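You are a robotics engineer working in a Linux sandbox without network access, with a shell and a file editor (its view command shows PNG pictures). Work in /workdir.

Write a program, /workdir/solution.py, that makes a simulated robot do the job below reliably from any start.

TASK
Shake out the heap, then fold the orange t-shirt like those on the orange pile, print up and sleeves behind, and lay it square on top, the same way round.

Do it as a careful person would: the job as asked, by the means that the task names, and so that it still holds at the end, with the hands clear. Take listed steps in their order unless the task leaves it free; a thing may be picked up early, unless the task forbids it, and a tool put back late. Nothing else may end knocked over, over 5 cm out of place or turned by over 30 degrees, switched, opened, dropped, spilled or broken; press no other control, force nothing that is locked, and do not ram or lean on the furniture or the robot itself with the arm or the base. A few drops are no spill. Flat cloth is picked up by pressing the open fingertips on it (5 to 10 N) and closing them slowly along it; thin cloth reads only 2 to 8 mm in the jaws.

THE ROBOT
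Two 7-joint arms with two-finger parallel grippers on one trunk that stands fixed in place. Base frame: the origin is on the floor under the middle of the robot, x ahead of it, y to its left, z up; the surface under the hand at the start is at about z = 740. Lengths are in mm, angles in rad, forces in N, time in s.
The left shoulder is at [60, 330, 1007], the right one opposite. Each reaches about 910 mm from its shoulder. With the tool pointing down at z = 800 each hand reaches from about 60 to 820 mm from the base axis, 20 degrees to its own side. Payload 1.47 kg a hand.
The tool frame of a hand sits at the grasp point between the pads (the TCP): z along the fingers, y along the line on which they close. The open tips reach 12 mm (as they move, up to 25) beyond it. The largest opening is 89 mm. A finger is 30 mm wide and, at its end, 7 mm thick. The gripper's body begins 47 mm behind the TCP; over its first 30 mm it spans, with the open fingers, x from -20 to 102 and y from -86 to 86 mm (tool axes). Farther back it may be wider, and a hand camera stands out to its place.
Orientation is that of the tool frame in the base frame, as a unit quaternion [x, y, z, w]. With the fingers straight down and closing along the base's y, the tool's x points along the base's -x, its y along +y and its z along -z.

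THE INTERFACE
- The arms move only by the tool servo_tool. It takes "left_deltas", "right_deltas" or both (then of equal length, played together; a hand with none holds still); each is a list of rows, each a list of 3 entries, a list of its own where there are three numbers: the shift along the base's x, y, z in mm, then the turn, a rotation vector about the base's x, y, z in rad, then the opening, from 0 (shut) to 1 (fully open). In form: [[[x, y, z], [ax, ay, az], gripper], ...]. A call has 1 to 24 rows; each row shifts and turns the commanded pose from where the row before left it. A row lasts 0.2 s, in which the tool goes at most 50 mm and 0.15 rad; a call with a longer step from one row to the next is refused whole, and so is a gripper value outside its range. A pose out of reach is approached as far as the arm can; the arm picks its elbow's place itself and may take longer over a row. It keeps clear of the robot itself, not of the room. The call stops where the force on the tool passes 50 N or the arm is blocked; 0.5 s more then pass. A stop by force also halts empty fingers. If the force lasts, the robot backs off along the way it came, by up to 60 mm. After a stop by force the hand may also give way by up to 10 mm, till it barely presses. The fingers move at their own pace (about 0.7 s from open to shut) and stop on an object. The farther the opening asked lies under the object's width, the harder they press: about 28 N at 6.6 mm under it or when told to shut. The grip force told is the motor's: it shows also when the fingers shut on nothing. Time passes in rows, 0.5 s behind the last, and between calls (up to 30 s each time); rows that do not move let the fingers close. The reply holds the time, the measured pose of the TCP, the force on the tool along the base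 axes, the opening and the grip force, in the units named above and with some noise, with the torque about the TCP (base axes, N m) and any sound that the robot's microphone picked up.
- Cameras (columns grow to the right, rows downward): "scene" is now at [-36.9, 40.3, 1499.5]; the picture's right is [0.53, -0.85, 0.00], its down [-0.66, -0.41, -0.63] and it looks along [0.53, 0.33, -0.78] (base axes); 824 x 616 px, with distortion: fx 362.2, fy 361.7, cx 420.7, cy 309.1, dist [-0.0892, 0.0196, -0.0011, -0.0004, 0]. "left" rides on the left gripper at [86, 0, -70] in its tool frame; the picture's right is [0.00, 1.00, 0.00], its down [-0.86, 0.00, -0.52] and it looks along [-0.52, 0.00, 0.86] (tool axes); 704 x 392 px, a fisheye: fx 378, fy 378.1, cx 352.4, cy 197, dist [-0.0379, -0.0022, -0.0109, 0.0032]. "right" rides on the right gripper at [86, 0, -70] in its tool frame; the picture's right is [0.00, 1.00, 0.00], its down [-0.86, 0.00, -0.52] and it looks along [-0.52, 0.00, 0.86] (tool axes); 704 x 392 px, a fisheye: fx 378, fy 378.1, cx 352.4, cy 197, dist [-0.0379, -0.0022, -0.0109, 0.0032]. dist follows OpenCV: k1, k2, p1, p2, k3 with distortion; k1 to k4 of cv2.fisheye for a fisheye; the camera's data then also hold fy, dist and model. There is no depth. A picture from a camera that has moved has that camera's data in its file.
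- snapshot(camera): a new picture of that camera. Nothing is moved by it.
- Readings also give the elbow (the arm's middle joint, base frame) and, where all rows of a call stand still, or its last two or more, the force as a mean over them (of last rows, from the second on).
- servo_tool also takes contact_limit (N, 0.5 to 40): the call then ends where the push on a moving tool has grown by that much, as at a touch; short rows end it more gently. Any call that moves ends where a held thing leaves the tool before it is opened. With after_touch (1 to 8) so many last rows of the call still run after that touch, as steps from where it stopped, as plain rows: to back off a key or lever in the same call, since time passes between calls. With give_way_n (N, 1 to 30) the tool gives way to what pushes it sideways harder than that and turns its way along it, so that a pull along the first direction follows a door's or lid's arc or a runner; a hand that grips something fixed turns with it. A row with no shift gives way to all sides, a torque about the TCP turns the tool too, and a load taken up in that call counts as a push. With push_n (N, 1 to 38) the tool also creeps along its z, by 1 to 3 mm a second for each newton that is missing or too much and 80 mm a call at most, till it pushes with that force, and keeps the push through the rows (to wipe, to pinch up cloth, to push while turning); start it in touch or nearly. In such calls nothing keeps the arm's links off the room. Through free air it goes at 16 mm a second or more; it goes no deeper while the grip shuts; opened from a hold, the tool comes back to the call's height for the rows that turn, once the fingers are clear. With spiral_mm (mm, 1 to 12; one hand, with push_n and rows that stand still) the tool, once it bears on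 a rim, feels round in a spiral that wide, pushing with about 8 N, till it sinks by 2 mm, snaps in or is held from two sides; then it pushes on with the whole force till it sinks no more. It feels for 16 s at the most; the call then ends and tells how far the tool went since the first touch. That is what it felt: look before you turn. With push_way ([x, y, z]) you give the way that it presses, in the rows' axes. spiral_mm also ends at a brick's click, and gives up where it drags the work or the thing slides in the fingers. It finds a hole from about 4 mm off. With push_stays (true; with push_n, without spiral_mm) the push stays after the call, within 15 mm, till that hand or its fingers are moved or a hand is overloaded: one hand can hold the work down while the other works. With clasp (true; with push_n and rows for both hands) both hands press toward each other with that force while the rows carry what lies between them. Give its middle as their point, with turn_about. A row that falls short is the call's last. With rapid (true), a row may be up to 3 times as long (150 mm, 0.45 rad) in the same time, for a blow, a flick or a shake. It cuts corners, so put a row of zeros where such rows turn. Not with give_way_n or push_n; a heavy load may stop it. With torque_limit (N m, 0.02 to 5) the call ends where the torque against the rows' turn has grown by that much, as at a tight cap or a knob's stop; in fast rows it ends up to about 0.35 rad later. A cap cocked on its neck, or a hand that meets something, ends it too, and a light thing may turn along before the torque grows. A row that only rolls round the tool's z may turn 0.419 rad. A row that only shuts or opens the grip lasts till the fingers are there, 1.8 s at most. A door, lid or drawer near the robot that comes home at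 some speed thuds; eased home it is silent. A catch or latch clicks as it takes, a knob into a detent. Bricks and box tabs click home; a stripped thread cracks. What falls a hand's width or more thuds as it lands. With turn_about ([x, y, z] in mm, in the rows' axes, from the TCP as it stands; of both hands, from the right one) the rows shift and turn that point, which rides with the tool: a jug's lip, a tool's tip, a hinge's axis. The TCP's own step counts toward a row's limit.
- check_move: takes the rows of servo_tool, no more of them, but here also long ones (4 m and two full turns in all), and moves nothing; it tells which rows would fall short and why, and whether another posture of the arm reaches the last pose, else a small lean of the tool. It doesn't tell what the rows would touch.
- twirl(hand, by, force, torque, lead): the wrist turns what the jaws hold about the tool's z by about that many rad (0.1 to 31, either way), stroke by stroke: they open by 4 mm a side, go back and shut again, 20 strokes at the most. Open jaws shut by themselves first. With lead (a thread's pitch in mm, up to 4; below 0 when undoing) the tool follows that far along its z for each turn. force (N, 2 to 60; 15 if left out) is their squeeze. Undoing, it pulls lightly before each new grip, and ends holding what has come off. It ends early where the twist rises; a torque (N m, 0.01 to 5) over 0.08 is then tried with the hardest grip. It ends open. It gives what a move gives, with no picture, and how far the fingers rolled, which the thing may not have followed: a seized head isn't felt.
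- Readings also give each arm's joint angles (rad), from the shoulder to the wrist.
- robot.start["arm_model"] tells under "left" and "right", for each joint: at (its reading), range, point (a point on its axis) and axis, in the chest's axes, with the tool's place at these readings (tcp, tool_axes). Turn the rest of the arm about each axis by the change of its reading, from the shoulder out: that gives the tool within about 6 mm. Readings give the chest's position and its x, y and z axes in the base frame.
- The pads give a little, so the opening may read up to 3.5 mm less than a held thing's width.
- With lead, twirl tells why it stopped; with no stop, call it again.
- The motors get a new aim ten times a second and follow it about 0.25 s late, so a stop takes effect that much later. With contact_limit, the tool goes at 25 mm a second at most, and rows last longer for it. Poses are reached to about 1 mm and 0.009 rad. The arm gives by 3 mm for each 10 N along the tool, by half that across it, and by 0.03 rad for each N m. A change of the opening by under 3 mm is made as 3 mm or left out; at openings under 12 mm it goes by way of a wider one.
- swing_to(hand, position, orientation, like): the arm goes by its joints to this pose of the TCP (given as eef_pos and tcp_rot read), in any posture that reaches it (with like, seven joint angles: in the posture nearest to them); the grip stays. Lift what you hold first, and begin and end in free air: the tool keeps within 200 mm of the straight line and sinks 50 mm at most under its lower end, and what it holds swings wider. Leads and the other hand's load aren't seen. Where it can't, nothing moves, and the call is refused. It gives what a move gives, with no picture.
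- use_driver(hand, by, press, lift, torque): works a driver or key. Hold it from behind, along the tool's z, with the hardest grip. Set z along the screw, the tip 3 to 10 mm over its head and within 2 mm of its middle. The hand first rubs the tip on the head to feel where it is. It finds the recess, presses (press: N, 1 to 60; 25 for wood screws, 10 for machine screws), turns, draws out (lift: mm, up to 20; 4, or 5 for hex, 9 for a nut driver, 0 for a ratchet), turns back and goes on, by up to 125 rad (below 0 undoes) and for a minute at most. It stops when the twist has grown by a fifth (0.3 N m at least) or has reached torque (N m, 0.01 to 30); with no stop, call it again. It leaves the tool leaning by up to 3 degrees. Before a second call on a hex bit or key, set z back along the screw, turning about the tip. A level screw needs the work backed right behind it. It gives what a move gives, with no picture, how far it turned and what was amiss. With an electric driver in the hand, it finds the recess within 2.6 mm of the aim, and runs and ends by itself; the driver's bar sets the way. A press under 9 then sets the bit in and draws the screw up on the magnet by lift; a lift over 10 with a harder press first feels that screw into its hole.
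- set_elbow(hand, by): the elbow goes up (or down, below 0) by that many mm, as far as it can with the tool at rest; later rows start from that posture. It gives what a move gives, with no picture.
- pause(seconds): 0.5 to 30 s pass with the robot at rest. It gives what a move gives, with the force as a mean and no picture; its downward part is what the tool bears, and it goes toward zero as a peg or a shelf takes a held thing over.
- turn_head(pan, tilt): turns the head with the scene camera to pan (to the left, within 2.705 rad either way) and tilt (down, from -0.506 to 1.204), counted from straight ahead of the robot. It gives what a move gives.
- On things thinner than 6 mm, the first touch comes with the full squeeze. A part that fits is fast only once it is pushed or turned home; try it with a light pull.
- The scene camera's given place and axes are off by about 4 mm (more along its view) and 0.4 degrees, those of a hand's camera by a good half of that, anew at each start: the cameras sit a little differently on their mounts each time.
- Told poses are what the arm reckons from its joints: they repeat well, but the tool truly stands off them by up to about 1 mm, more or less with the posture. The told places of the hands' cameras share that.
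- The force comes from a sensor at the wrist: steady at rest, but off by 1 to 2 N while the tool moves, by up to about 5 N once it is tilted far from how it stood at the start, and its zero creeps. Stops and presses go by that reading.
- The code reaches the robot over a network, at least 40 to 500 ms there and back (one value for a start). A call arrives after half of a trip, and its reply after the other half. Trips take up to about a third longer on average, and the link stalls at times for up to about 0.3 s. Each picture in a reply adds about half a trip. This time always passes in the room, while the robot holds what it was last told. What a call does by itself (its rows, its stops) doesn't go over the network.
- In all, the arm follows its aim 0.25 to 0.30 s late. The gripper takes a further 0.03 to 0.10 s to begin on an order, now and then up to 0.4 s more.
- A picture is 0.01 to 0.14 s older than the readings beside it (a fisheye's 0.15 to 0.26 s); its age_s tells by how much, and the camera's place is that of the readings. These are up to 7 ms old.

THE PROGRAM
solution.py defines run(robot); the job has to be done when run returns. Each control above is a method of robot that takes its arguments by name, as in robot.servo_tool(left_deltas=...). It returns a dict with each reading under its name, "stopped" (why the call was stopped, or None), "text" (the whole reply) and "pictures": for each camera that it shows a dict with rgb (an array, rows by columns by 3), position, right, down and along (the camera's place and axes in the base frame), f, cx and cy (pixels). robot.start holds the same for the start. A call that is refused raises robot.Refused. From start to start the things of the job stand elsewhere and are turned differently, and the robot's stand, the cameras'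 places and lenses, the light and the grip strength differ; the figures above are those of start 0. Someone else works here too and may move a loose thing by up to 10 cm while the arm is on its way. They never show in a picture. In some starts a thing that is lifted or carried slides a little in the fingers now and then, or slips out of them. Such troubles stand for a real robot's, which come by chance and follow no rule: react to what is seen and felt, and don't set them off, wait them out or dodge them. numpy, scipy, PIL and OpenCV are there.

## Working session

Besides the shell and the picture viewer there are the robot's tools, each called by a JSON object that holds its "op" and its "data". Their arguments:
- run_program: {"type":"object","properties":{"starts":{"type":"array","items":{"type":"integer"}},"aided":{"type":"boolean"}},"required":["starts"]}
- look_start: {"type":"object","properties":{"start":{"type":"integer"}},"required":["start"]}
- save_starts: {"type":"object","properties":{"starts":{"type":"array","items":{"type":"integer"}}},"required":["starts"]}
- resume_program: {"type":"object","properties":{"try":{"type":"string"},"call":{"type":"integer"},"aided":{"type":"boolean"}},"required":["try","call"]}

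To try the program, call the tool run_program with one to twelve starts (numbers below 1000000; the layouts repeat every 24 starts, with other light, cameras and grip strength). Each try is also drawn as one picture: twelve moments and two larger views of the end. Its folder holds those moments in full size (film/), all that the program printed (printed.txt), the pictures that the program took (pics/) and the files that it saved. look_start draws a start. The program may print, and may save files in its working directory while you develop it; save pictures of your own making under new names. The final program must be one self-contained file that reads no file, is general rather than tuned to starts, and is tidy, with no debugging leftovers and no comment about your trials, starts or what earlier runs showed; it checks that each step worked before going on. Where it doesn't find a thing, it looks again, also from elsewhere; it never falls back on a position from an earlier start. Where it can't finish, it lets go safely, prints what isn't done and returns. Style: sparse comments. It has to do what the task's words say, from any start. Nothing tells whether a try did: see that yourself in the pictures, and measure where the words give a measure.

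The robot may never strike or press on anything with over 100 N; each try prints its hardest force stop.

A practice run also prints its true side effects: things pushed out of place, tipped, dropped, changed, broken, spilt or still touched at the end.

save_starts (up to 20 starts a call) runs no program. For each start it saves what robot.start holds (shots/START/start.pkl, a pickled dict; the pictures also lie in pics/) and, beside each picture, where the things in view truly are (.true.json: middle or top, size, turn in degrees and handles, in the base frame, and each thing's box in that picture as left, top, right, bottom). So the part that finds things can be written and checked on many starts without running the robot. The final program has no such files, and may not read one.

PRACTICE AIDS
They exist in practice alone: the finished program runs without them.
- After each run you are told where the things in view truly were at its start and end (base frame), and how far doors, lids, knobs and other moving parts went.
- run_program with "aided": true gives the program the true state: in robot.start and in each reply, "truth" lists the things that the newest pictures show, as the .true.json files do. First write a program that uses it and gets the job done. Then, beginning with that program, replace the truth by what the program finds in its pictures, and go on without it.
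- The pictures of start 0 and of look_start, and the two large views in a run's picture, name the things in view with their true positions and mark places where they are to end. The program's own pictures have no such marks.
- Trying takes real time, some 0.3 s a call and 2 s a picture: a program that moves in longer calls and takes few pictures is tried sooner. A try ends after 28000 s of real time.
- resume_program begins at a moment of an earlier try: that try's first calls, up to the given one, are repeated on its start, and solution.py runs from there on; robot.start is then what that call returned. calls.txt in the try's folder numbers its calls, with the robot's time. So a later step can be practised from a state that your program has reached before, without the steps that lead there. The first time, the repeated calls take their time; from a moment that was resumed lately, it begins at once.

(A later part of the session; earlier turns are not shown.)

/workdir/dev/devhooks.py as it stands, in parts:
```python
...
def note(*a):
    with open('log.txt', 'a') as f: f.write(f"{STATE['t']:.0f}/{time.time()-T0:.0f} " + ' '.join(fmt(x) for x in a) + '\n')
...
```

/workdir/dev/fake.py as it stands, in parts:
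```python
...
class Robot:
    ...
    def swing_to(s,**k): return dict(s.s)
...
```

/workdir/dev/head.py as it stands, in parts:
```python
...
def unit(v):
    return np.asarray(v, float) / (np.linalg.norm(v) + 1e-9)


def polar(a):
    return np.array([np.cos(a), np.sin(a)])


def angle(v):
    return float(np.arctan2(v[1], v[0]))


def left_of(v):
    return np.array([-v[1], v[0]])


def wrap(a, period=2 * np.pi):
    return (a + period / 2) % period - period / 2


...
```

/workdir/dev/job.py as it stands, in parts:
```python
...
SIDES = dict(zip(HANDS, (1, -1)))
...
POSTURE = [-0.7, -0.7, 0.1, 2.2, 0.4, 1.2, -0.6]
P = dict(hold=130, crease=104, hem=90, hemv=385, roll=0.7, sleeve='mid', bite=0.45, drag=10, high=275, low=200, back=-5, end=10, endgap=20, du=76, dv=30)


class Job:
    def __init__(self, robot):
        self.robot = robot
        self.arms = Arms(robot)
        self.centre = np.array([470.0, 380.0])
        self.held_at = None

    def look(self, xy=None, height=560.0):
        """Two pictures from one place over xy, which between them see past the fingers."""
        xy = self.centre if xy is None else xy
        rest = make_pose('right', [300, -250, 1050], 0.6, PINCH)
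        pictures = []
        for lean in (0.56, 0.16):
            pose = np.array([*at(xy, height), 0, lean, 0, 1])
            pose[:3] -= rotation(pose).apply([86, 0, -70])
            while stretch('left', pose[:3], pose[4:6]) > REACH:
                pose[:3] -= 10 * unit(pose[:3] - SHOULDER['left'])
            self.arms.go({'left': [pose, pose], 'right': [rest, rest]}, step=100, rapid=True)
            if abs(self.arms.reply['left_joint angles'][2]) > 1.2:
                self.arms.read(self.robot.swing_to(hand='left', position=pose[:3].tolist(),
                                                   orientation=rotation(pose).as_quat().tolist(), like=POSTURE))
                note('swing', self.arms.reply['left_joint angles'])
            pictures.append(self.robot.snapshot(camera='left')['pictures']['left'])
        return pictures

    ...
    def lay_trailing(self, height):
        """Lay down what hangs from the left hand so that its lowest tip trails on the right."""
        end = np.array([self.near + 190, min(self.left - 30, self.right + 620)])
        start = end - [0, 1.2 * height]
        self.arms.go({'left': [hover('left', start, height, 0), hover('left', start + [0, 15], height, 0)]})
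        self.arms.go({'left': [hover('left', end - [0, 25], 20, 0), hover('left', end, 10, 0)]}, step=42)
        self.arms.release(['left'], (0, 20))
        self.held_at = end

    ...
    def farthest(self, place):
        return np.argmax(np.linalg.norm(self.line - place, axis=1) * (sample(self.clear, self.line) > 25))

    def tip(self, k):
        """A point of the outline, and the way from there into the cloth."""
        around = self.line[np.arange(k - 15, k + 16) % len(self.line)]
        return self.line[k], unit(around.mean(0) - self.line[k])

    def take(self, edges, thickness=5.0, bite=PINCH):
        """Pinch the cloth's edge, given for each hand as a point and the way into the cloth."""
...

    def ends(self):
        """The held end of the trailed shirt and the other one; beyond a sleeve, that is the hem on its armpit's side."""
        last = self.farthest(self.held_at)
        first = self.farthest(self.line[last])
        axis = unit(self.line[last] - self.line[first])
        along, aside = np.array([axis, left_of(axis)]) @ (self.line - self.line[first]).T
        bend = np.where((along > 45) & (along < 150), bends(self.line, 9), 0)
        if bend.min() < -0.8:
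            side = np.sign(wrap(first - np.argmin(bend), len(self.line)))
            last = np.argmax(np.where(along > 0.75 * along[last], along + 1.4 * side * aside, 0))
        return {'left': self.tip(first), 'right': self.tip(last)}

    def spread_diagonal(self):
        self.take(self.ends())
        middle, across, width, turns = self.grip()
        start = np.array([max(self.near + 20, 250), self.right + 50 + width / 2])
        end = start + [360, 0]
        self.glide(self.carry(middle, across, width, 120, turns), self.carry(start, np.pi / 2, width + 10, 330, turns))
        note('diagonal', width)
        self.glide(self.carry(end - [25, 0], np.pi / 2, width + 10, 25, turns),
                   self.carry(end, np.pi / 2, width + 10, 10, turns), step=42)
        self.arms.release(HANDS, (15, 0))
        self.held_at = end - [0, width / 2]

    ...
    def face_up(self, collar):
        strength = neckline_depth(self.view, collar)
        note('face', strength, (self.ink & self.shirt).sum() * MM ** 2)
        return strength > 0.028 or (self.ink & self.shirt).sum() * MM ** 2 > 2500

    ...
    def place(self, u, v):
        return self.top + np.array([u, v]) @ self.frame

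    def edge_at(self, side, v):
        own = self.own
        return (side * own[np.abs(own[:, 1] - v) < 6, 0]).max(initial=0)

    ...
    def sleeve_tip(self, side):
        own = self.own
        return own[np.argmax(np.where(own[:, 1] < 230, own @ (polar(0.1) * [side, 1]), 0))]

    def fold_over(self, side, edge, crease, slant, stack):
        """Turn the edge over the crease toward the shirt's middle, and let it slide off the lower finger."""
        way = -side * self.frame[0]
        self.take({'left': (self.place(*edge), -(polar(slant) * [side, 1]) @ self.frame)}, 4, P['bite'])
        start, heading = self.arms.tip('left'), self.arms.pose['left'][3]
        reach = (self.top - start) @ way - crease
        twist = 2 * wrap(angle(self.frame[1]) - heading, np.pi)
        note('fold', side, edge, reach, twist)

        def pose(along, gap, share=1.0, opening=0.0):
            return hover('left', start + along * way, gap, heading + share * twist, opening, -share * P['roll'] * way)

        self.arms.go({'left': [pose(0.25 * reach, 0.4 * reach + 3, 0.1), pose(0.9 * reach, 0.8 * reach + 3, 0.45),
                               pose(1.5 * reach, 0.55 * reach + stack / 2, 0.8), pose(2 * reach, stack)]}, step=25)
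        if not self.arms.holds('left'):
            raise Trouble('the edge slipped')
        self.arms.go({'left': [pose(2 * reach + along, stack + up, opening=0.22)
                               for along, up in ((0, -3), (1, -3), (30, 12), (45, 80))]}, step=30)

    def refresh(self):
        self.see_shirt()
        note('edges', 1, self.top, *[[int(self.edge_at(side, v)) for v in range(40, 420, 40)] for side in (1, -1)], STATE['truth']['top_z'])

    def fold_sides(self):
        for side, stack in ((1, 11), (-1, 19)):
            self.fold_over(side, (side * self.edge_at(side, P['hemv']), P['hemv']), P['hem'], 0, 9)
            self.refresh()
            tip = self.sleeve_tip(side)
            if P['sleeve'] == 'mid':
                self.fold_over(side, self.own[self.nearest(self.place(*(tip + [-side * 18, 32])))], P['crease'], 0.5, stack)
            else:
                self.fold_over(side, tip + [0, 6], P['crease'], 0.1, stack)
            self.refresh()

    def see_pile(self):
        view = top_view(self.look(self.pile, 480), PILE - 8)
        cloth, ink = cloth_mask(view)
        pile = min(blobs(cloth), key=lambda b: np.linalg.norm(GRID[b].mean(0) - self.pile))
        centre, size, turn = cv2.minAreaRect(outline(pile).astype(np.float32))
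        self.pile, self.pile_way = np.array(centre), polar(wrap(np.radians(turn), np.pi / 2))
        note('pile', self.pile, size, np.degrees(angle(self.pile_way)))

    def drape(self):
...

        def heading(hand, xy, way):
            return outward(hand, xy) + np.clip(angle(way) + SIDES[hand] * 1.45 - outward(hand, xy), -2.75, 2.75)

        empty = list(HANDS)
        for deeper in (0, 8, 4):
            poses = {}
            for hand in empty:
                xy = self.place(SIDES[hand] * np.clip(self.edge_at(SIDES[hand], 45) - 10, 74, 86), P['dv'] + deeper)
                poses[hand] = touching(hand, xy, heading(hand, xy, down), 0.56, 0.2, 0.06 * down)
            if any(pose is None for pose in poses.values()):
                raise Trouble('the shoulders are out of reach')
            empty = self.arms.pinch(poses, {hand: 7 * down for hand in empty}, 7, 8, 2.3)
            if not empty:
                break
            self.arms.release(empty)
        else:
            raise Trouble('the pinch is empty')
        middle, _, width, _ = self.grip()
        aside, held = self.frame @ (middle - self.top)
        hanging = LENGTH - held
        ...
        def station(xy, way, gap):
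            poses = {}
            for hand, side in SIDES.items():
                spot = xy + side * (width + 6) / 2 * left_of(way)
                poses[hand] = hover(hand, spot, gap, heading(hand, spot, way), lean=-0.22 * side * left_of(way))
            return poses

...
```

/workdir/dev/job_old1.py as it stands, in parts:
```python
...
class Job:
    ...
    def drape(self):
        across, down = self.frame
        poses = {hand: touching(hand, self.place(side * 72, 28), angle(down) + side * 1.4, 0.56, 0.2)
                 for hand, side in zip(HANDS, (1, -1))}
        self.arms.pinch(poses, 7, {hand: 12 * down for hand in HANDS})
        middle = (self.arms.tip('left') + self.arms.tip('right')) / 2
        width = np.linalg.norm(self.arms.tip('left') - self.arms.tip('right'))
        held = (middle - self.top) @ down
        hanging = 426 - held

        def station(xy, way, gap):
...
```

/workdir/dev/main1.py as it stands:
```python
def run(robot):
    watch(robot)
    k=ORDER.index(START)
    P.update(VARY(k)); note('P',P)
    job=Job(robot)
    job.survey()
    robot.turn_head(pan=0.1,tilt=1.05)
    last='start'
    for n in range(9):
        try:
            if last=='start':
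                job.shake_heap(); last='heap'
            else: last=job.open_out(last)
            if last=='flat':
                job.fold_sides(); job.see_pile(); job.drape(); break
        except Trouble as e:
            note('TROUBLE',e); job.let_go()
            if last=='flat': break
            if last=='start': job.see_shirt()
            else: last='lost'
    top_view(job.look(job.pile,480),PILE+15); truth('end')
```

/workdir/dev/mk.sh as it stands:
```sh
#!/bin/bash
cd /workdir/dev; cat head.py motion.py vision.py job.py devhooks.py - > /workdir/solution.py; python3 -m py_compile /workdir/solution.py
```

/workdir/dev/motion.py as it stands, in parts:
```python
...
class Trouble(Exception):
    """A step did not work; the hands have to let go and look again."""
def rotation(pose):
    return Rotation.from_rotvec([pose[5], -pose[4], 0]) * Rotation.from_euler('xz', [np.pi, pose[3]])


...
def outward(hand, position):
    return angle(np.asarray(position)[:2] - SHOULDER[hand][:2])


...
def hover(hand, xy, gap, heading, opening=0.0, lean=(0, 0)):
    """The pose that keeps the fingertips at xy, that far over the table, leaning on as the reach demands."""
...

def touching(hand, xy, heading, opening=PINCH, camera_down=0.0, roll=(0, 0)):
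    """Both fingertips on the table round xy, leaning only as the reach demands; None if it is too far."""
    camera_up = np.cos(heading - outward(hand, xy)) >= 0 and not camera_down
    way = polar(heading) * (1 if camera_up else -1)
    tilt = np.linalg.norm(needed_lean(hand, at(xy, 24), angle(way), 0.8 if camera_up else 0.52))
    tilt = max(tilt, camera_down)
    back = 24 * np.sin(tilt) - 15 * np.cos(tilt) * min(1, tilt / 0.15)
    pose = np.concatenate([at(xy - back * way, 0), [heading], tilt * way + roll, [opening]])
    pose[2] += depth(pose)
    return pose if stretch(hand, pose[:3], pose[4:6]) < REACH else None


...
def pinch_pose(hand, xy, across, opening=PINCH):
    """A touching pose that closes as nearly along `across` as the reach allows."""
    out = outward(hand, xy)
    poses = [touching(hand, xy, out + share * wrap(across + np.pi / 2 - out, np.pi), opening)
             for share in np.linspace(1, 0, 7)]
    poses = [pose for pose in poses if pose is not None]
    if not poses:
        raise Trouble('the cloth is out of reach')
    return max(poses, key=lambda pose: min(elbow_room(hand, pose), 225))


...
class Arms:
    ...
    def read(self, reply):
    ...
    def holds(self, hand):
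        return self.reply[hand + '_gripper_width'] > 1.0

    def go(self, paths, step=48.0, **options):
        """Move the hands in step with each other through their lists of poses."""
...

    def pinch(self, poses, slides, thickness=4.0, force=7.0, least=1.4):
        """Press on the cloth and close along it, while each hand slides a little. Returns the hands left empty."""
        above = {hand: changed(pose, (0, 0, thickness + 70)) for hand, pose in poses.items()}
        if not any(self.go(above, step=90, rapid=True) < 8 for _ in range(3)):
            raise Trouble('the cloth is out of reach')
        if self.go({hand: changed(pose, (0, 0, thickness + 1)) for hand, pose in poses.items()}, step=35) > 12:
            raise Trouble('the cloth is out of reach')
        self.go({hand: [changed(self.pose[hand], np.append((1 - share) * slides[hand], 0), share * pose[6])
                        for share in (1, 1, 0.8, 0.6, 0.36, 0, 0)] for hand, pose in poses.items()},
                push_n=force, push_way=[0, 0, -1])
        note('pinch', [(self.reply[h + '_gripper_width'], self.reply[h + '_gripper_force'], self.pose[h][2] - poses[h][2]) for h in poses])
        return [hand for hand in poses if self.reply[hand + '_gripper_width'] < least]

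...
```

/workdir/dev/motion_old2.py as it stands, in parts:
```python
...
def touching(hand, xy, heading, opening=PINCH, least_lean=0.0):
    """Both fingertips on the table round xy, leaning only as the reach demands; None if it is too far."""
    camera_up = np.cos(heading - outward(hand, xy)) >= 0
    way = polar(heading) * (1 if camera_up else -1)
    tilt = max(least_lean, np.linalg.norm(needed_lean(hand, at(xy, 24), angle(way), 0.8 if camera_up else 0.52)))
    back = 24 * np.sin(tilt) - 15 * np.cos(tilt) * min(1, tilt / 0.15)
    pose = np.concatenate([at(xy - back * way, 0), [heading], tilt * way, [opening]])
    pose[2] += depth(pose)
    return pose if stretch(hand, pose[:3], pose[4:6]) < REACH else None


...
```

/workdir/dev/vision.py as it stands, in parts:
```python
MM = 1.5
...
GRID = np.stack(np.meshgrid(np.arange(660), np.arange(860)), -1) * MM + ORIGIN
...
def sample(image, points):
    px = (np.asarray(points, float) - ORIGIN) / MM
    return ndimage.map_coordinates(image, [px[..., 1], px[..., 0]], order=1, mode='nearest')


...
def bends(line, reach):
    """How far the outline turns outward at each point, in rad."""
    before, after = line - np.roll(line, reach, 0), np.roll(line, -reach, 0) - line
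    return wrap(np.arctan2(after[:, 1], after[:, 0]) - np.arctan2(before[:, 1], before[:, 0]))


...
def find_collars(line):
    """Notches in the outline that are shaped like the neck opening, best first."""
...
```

View /tmp/v.png

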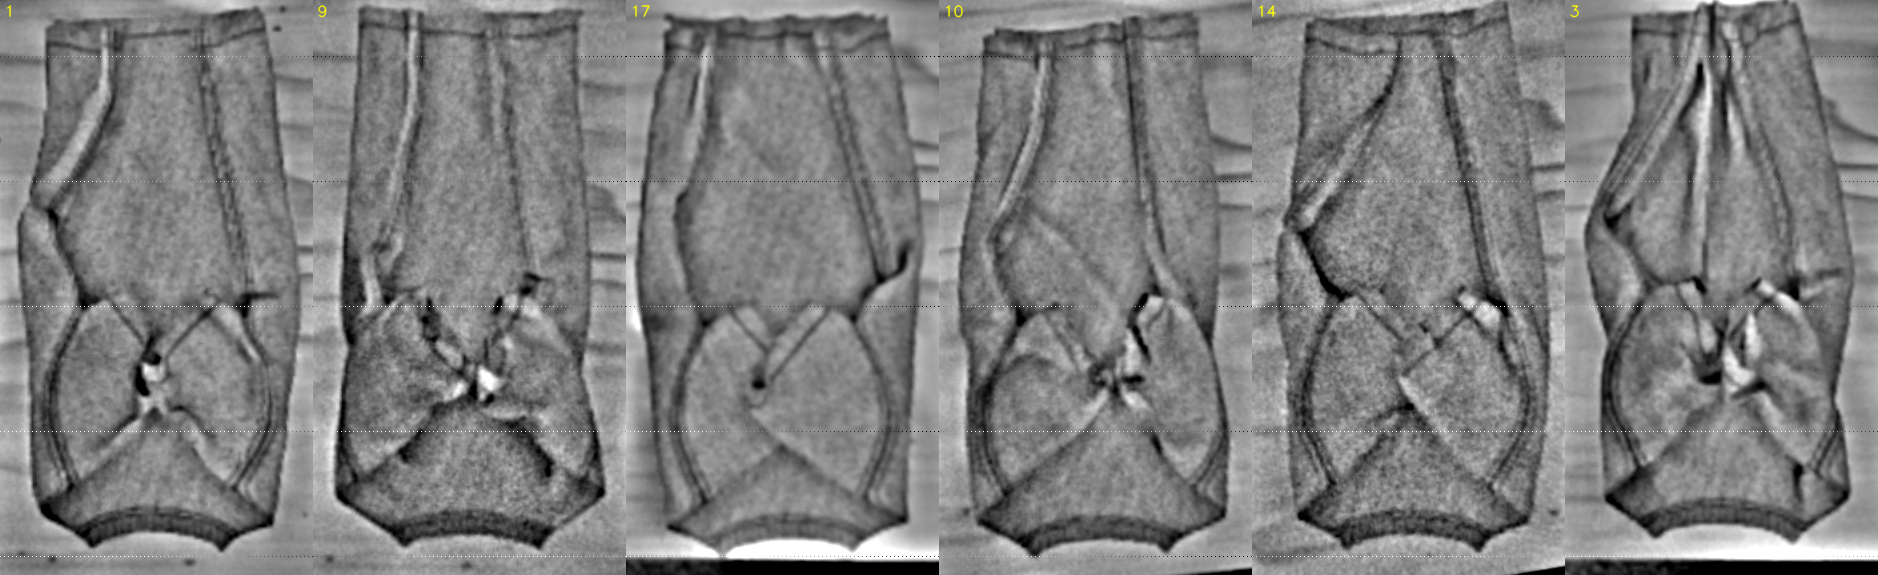

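```bash
cd /workdir/dev; python3 - <<'E'
s=open('job.py').read()
s=s.replace(s[s.index('P = dict('):s.index('class Job')],'''P = dict(hold=130, crease=92, hem=86, hemv=360, tipv=105, roll=0.0, toe=0, bite=0.34, drag=10, high=275, low=200, back=-5, end=10, endgap=20, dv=40)


''')
s=s.replace('''                self.arms.read(self.robot.swing_to(hand='left', position=pose[:3].tolist(),
                                                   orientation=rotation(pose).as_quat().tolist(), like=POSTURE))
                note('swing', self.arms.reply['left_joint angles'])
''','''                self.arms.swing('left', pose, POSTURE)
''')
s=s.replace('''        end = np.array([self.near + 190, min(self.left - 30, self.right + 620)])
        start = end - [0, 1.2 * height]
''','''        end = np.array([self.near + 210, min(self.left - 30, self.right + 600)])
        start = end - np.array([0.18, 1.12]) * height
''')
a=s.index('    def ends('); b=s.index('    def spread_diagonal(')
s=s[:a]+'''    def ends(self):
        """The held end of the trailed shirt, and the hem's apex at its other end, away from the collar."""
        last = self.farthest(self.held_at)
        first = self.farthest(self.line[last])
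        axis = unit(self.line[last] - self.line[first])
        along, aside = np.array([axis, left_of(axis)]) @ (self.line - self.line[first]).T
        bend = np.where((along > 45) & (along < 150), bends(self.line, 9), 0)
        collars = [c for c in find_collars(self.line) if c['error'] < 1.3 and c['width'] > 80]
        if bend.min() < -0.8:
            side = np.sign(wrap(first - np.argmin(bend), len(self.line)))
        elif collars:
            side = -np.sign((collars[0]['middle'] - self.line[first]) @ left_of(axis))
        else:
            side = np.sign(left_of(axis)[0])
        for k in np.argsort(-(along + 1.4 * side * aside)):
            xy = self.line[k]
            if (along[k] > 0.75 * along[last] and sample(self.room, xy[None])[0] > 5
                    and touching('right', xy + 10 * polar(outward('right', xy)), outward('right', xy)) is not None):
                return {'left': self.tip(first), 'right': self.tip(k)}
        raise Trouble('the trailing end is out of reach')

'''+s[b:]
s=s.replace('''        note('face', strength, (self.ink & self.shirt).sum() * MM ** 2)
        return strength > 0.028 or (self.ink & self.shirt).sum() * MM ** 2 > 2500''','''        chest = np.linalg.norm(GRID[self.ink] - collar['middle'] - 125 * collar['frame'][1], axis=1) < 50
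        note('face', strength, chest.sum() * MM ** 2)
        return strength > 0.028 or chest.sum() * MM ** 2 > 400''')
a=s.index('    def fold_over('); b=s.index('    def refresh(')
s=s[:a]+'''    def fold_over(self, side, edge, crease, level, stack):
        """Turn the edge over the crease to that level of the shirt, and brush it flat on leaving."""
        way = -side * self.frame[0]
        self.take({'left': (self.place(*edge), way)}, 4, P['bite'])
        start, heading = self.arms.tip('left'), self.arms.pose['left'][3]
        reach = (self.top - start) @ way - crease
        rise = (level - edge[1]) * self.frame[1]
        twist = 2 * wrap(angle(self.frame[1]) - heading, np.pi)
        note('fold', side, edge, reach, twist)

        def pose(along, gap, share=1.0, opening=0.0):
            return hover('left', start + along * way + share * rise, gap, heading + share * twist, opening,
                         -share * P['roll'] * way)

        self.arms.go({'left': [pose(0.25 * reach, 0.4 * reach + 3, 0.1), pose(0.9 * reach, 0.8 * reach + 3, 0.45),
                               pose(1.5 * reach, 0.55 * reach + stack / 2, 0.8), pose(2 * reach, stack)]}, step=25)
        if not self.arms.holds('left'):
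            raise Trouble('the edge slipped')
        self.arms.go({'left': [pose(2 * reach + along, stack + up, opening=0.22)
                               for along, up in ((0, -1), (1, -1), (30, 12), (45, 80))]}, step=30)

'''+s[b:]
a=s.index('    def fold_sides('); b=s.index('    def see_pile(')
s=s[:a]+'''    def fold_sides(self):
        for side, stack in ((1, 11), (-1, 19)):
            self.fold_over(side, (side * self.edge_at(side, P['hemv']), P['hemv']), P['hem'], P['hemv'], 9)
            self.refresh()
            self.fold_over(side, self.sleeve_tip(side) + [0, 4], P['crease'], P['tipv'], stack)
            self.refresh()

'''+s[b:]
s=s.replace('''        def heading(hand, xy, way):
            return outward(hand, xy) + np.clip(angle(way) + SIDES[hand] * 1.45 - outward(hand, xy), -2.75, 2.75)''','''        def heading(hand, xy, way, toe=0.0):
            return outward(hand, xy) + np.clip(angle(way) + SIDES[hand] * (1.45 - toe) - outward(hand, xy), -2.75, 2.75)''')
s=s.replace("heading(hand, spot, way), lean=","heading(hand, spot, way, P['toe']), lean=")
s=s.replace("0.56, 0.2, 0.06 * down)","0.56, 0.2)").replace("{hand: 7 * down for hand in empty}, 7, 8, 2.3)","{hand: 5 * down for hand in empty}, 7, 8, 2.3)")
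s=s.replace("self.edge_at(SIDES[hand], 45) - 10, 74, 86)","self.edge_at(SIDES[hand], 55) - 10, 74, 84)")
open('job.py','w').write(s)
s=open('motion.py').read()
s=s.replace('''    def pinch(self''','''    def swing(self, hand, pose, posture):
        try:
            self.read(self.robot.swing_to(hand=hand, position=pose[:3].tolist(),
                                          orientation=rotation(pose).as_quat().tolist(), like=posture))
            note('swing', self.reply['left_joint angles'])
        except self.robot.Refused:
            note('swing refused')

    def pinch(self''')
s=s.replace("""for _ in range(3)):
            raise Trouble('the cloth is out of reach')""","""for _ in range(3)):
            raise Trouble('a hand cannot get over the cloth')""").replace("""> 12:
            raise Trouble('the cloth is out of reach')""","""> 12:
            raise Trouble('a hand cannot get down to the cloth')""")
s=s.replace(", roll=(0, 0)):","):").replace("tilt * way + roll,","tilt * way,")
open('motion.py','w').write(s)
E
grep -h swing /workdir/runs/013_*/log.txt | cut -c1-100
cat > vary.py <<'E'
ORDER=[0,1,3,5,8,9,10,14,16,17,19,23]
def VARY(k):
    return dict(zip(('crease','hem','hemv','tipv','toe','roll'),[(88,82,360,100,.3,0),(92,86,360,105,0,0),(84,80,360,105,0,0),(92,80,325,105,.3,0),(84,80,325,90,0,0),(92,86,360,90,.3,.3),(84,74,360,105,.3,.3),(88,82,300,100,0,0),(88,82,340,100,0,.3),(80,76,340,100,0,0),(88,82,340,100,.5,0),(88,82,340,80,0,0)][k]))
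E
cat vary.py main1.py | ./mk.sh; python3 fake.py 013_start14 14 | cut -c1-170 | grep -vE "view|truth" | tail -16
```

```text
135/916 swing [-0.646 -0.475 0.353 2.02 0.363 1.04 -0.387]
154/989 swing [-0.651 -0.473 0.356 2.02 0.363 1.05 -0.384]
174/1081 swing [-0.648 -0.475 0.356 2.02 0.361 1.04 -0.382]
180/1091 swing [-1.11 -0.937 1.41 1.51 0.705 1.23 0.447]
183/1096 swing [-1.58 -1.18 0.977 1.03 1.43 2.11 0.347]
192/1234 swing [-0.646 -0.459 0.332 2.01 0.354 1.04 -0.408]
265/1546 swing [-0.953 -0.969 1.22 1.8 0.771 1.17 0.243]
268/1550 swing [-1.42 -1.18 0.97 1.38 1.2 2.04 0.096]
127/878 swing [-0.672 -0.761 0.134 2.21 0.4 1.22 -0.604]
80/2 pinch [[3 0 5]]
80/2 fold 1 [158 300] 61 0
86/2 edges 1 [272.55 450.87] [117 170 220 220 189 123 104 89 84 79] [127 213 248 219 158 158 157 155 153 150] 0
88/2 pinch [[3 0 5]]
88/2 fold 1 [226.65 149.05] 124 0
96/2 edges 1 [272.55 450.87] [94 96 96 96 102 104 96 88 84 80] [131 215 250 220 159 158 157 154 153 150] 0
99/2 pinch [[3 0 5]]
99/2 fold -1 [-156 300] 58.7 4.44e-16
104/3 edges 1 [272.55 450.87] [92 96 97 96 103 104 96 89 85 83] [115 165 201 225 184 110 98 92 87 83] 0
107/3 pinch [[3 0 5]]
107/3 fold -1 [-225.79  161.63] 123 4.44e-16
115/3 edges 1 [272.55 450.87] [90 94 95 96 103 104 96 90 86 83] [98 105 109 110 111 107 102 96 91 85] 0
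118/3 pile [408.35  40.11] [217 180] 4.76
125/3 pinch [[3 0 8] [3 0 8]]
125/3 drape 140 -1.21 42.7
```

```bash
cd /workdir; ls; ls dev; wc -l solution.py dev/*.py; ls runs | tail -20
```

```text
__pycache__
dev
pics
runs
shots
solution.py
start0
tools_truth.py
devhooks.py
fake.py
fk.py
head.py
job.py
job_old1.py
job_old2.py
lib0.py
lib1.py
main1.py
mk.sh
motion.py
motion_old2.py
pin.py
steps.py
t_hem.py
vary.py
vd.py
vf.py
vision.py
viz.py
vr.py
vs.py
vt.py
vv.py
   884 solution.py
    50 dev/devhooks.py
    36 dev/fake.py
    20 dev/fk.py
    32 dev/head.py
   424 dev/job.py
   284 dev/job_old1.py
   402 dev/job_old2.py
    62 dev/lib0.py
   112 dev/lib1.py
    21 dev/main1.py
   177 dev/motion.py
   169 dev/motion_old2.py
    13 dev/pin.py
    11 dev/steps.py
    21 dev/t_hem.py
     3 dev/vary.py
    20 dev/vd.py
    22 dev/vf.py
   177 dev/vision.py
    42 dev/viz.py
     7 dev/vr.py
    13 dev/vs.py
    30 dev/vt.py
    21 dev/vv.py
  3053 total
012_start13
012_start18
012_start2
012_start23
012_start4
012_start5
012_start6
012_start7
013_start0
013_start1
013_start10
013_start14
013_start16
013_start17
013_start19
013_start23
013_start3
013_start5
013_start8
013_start9
```

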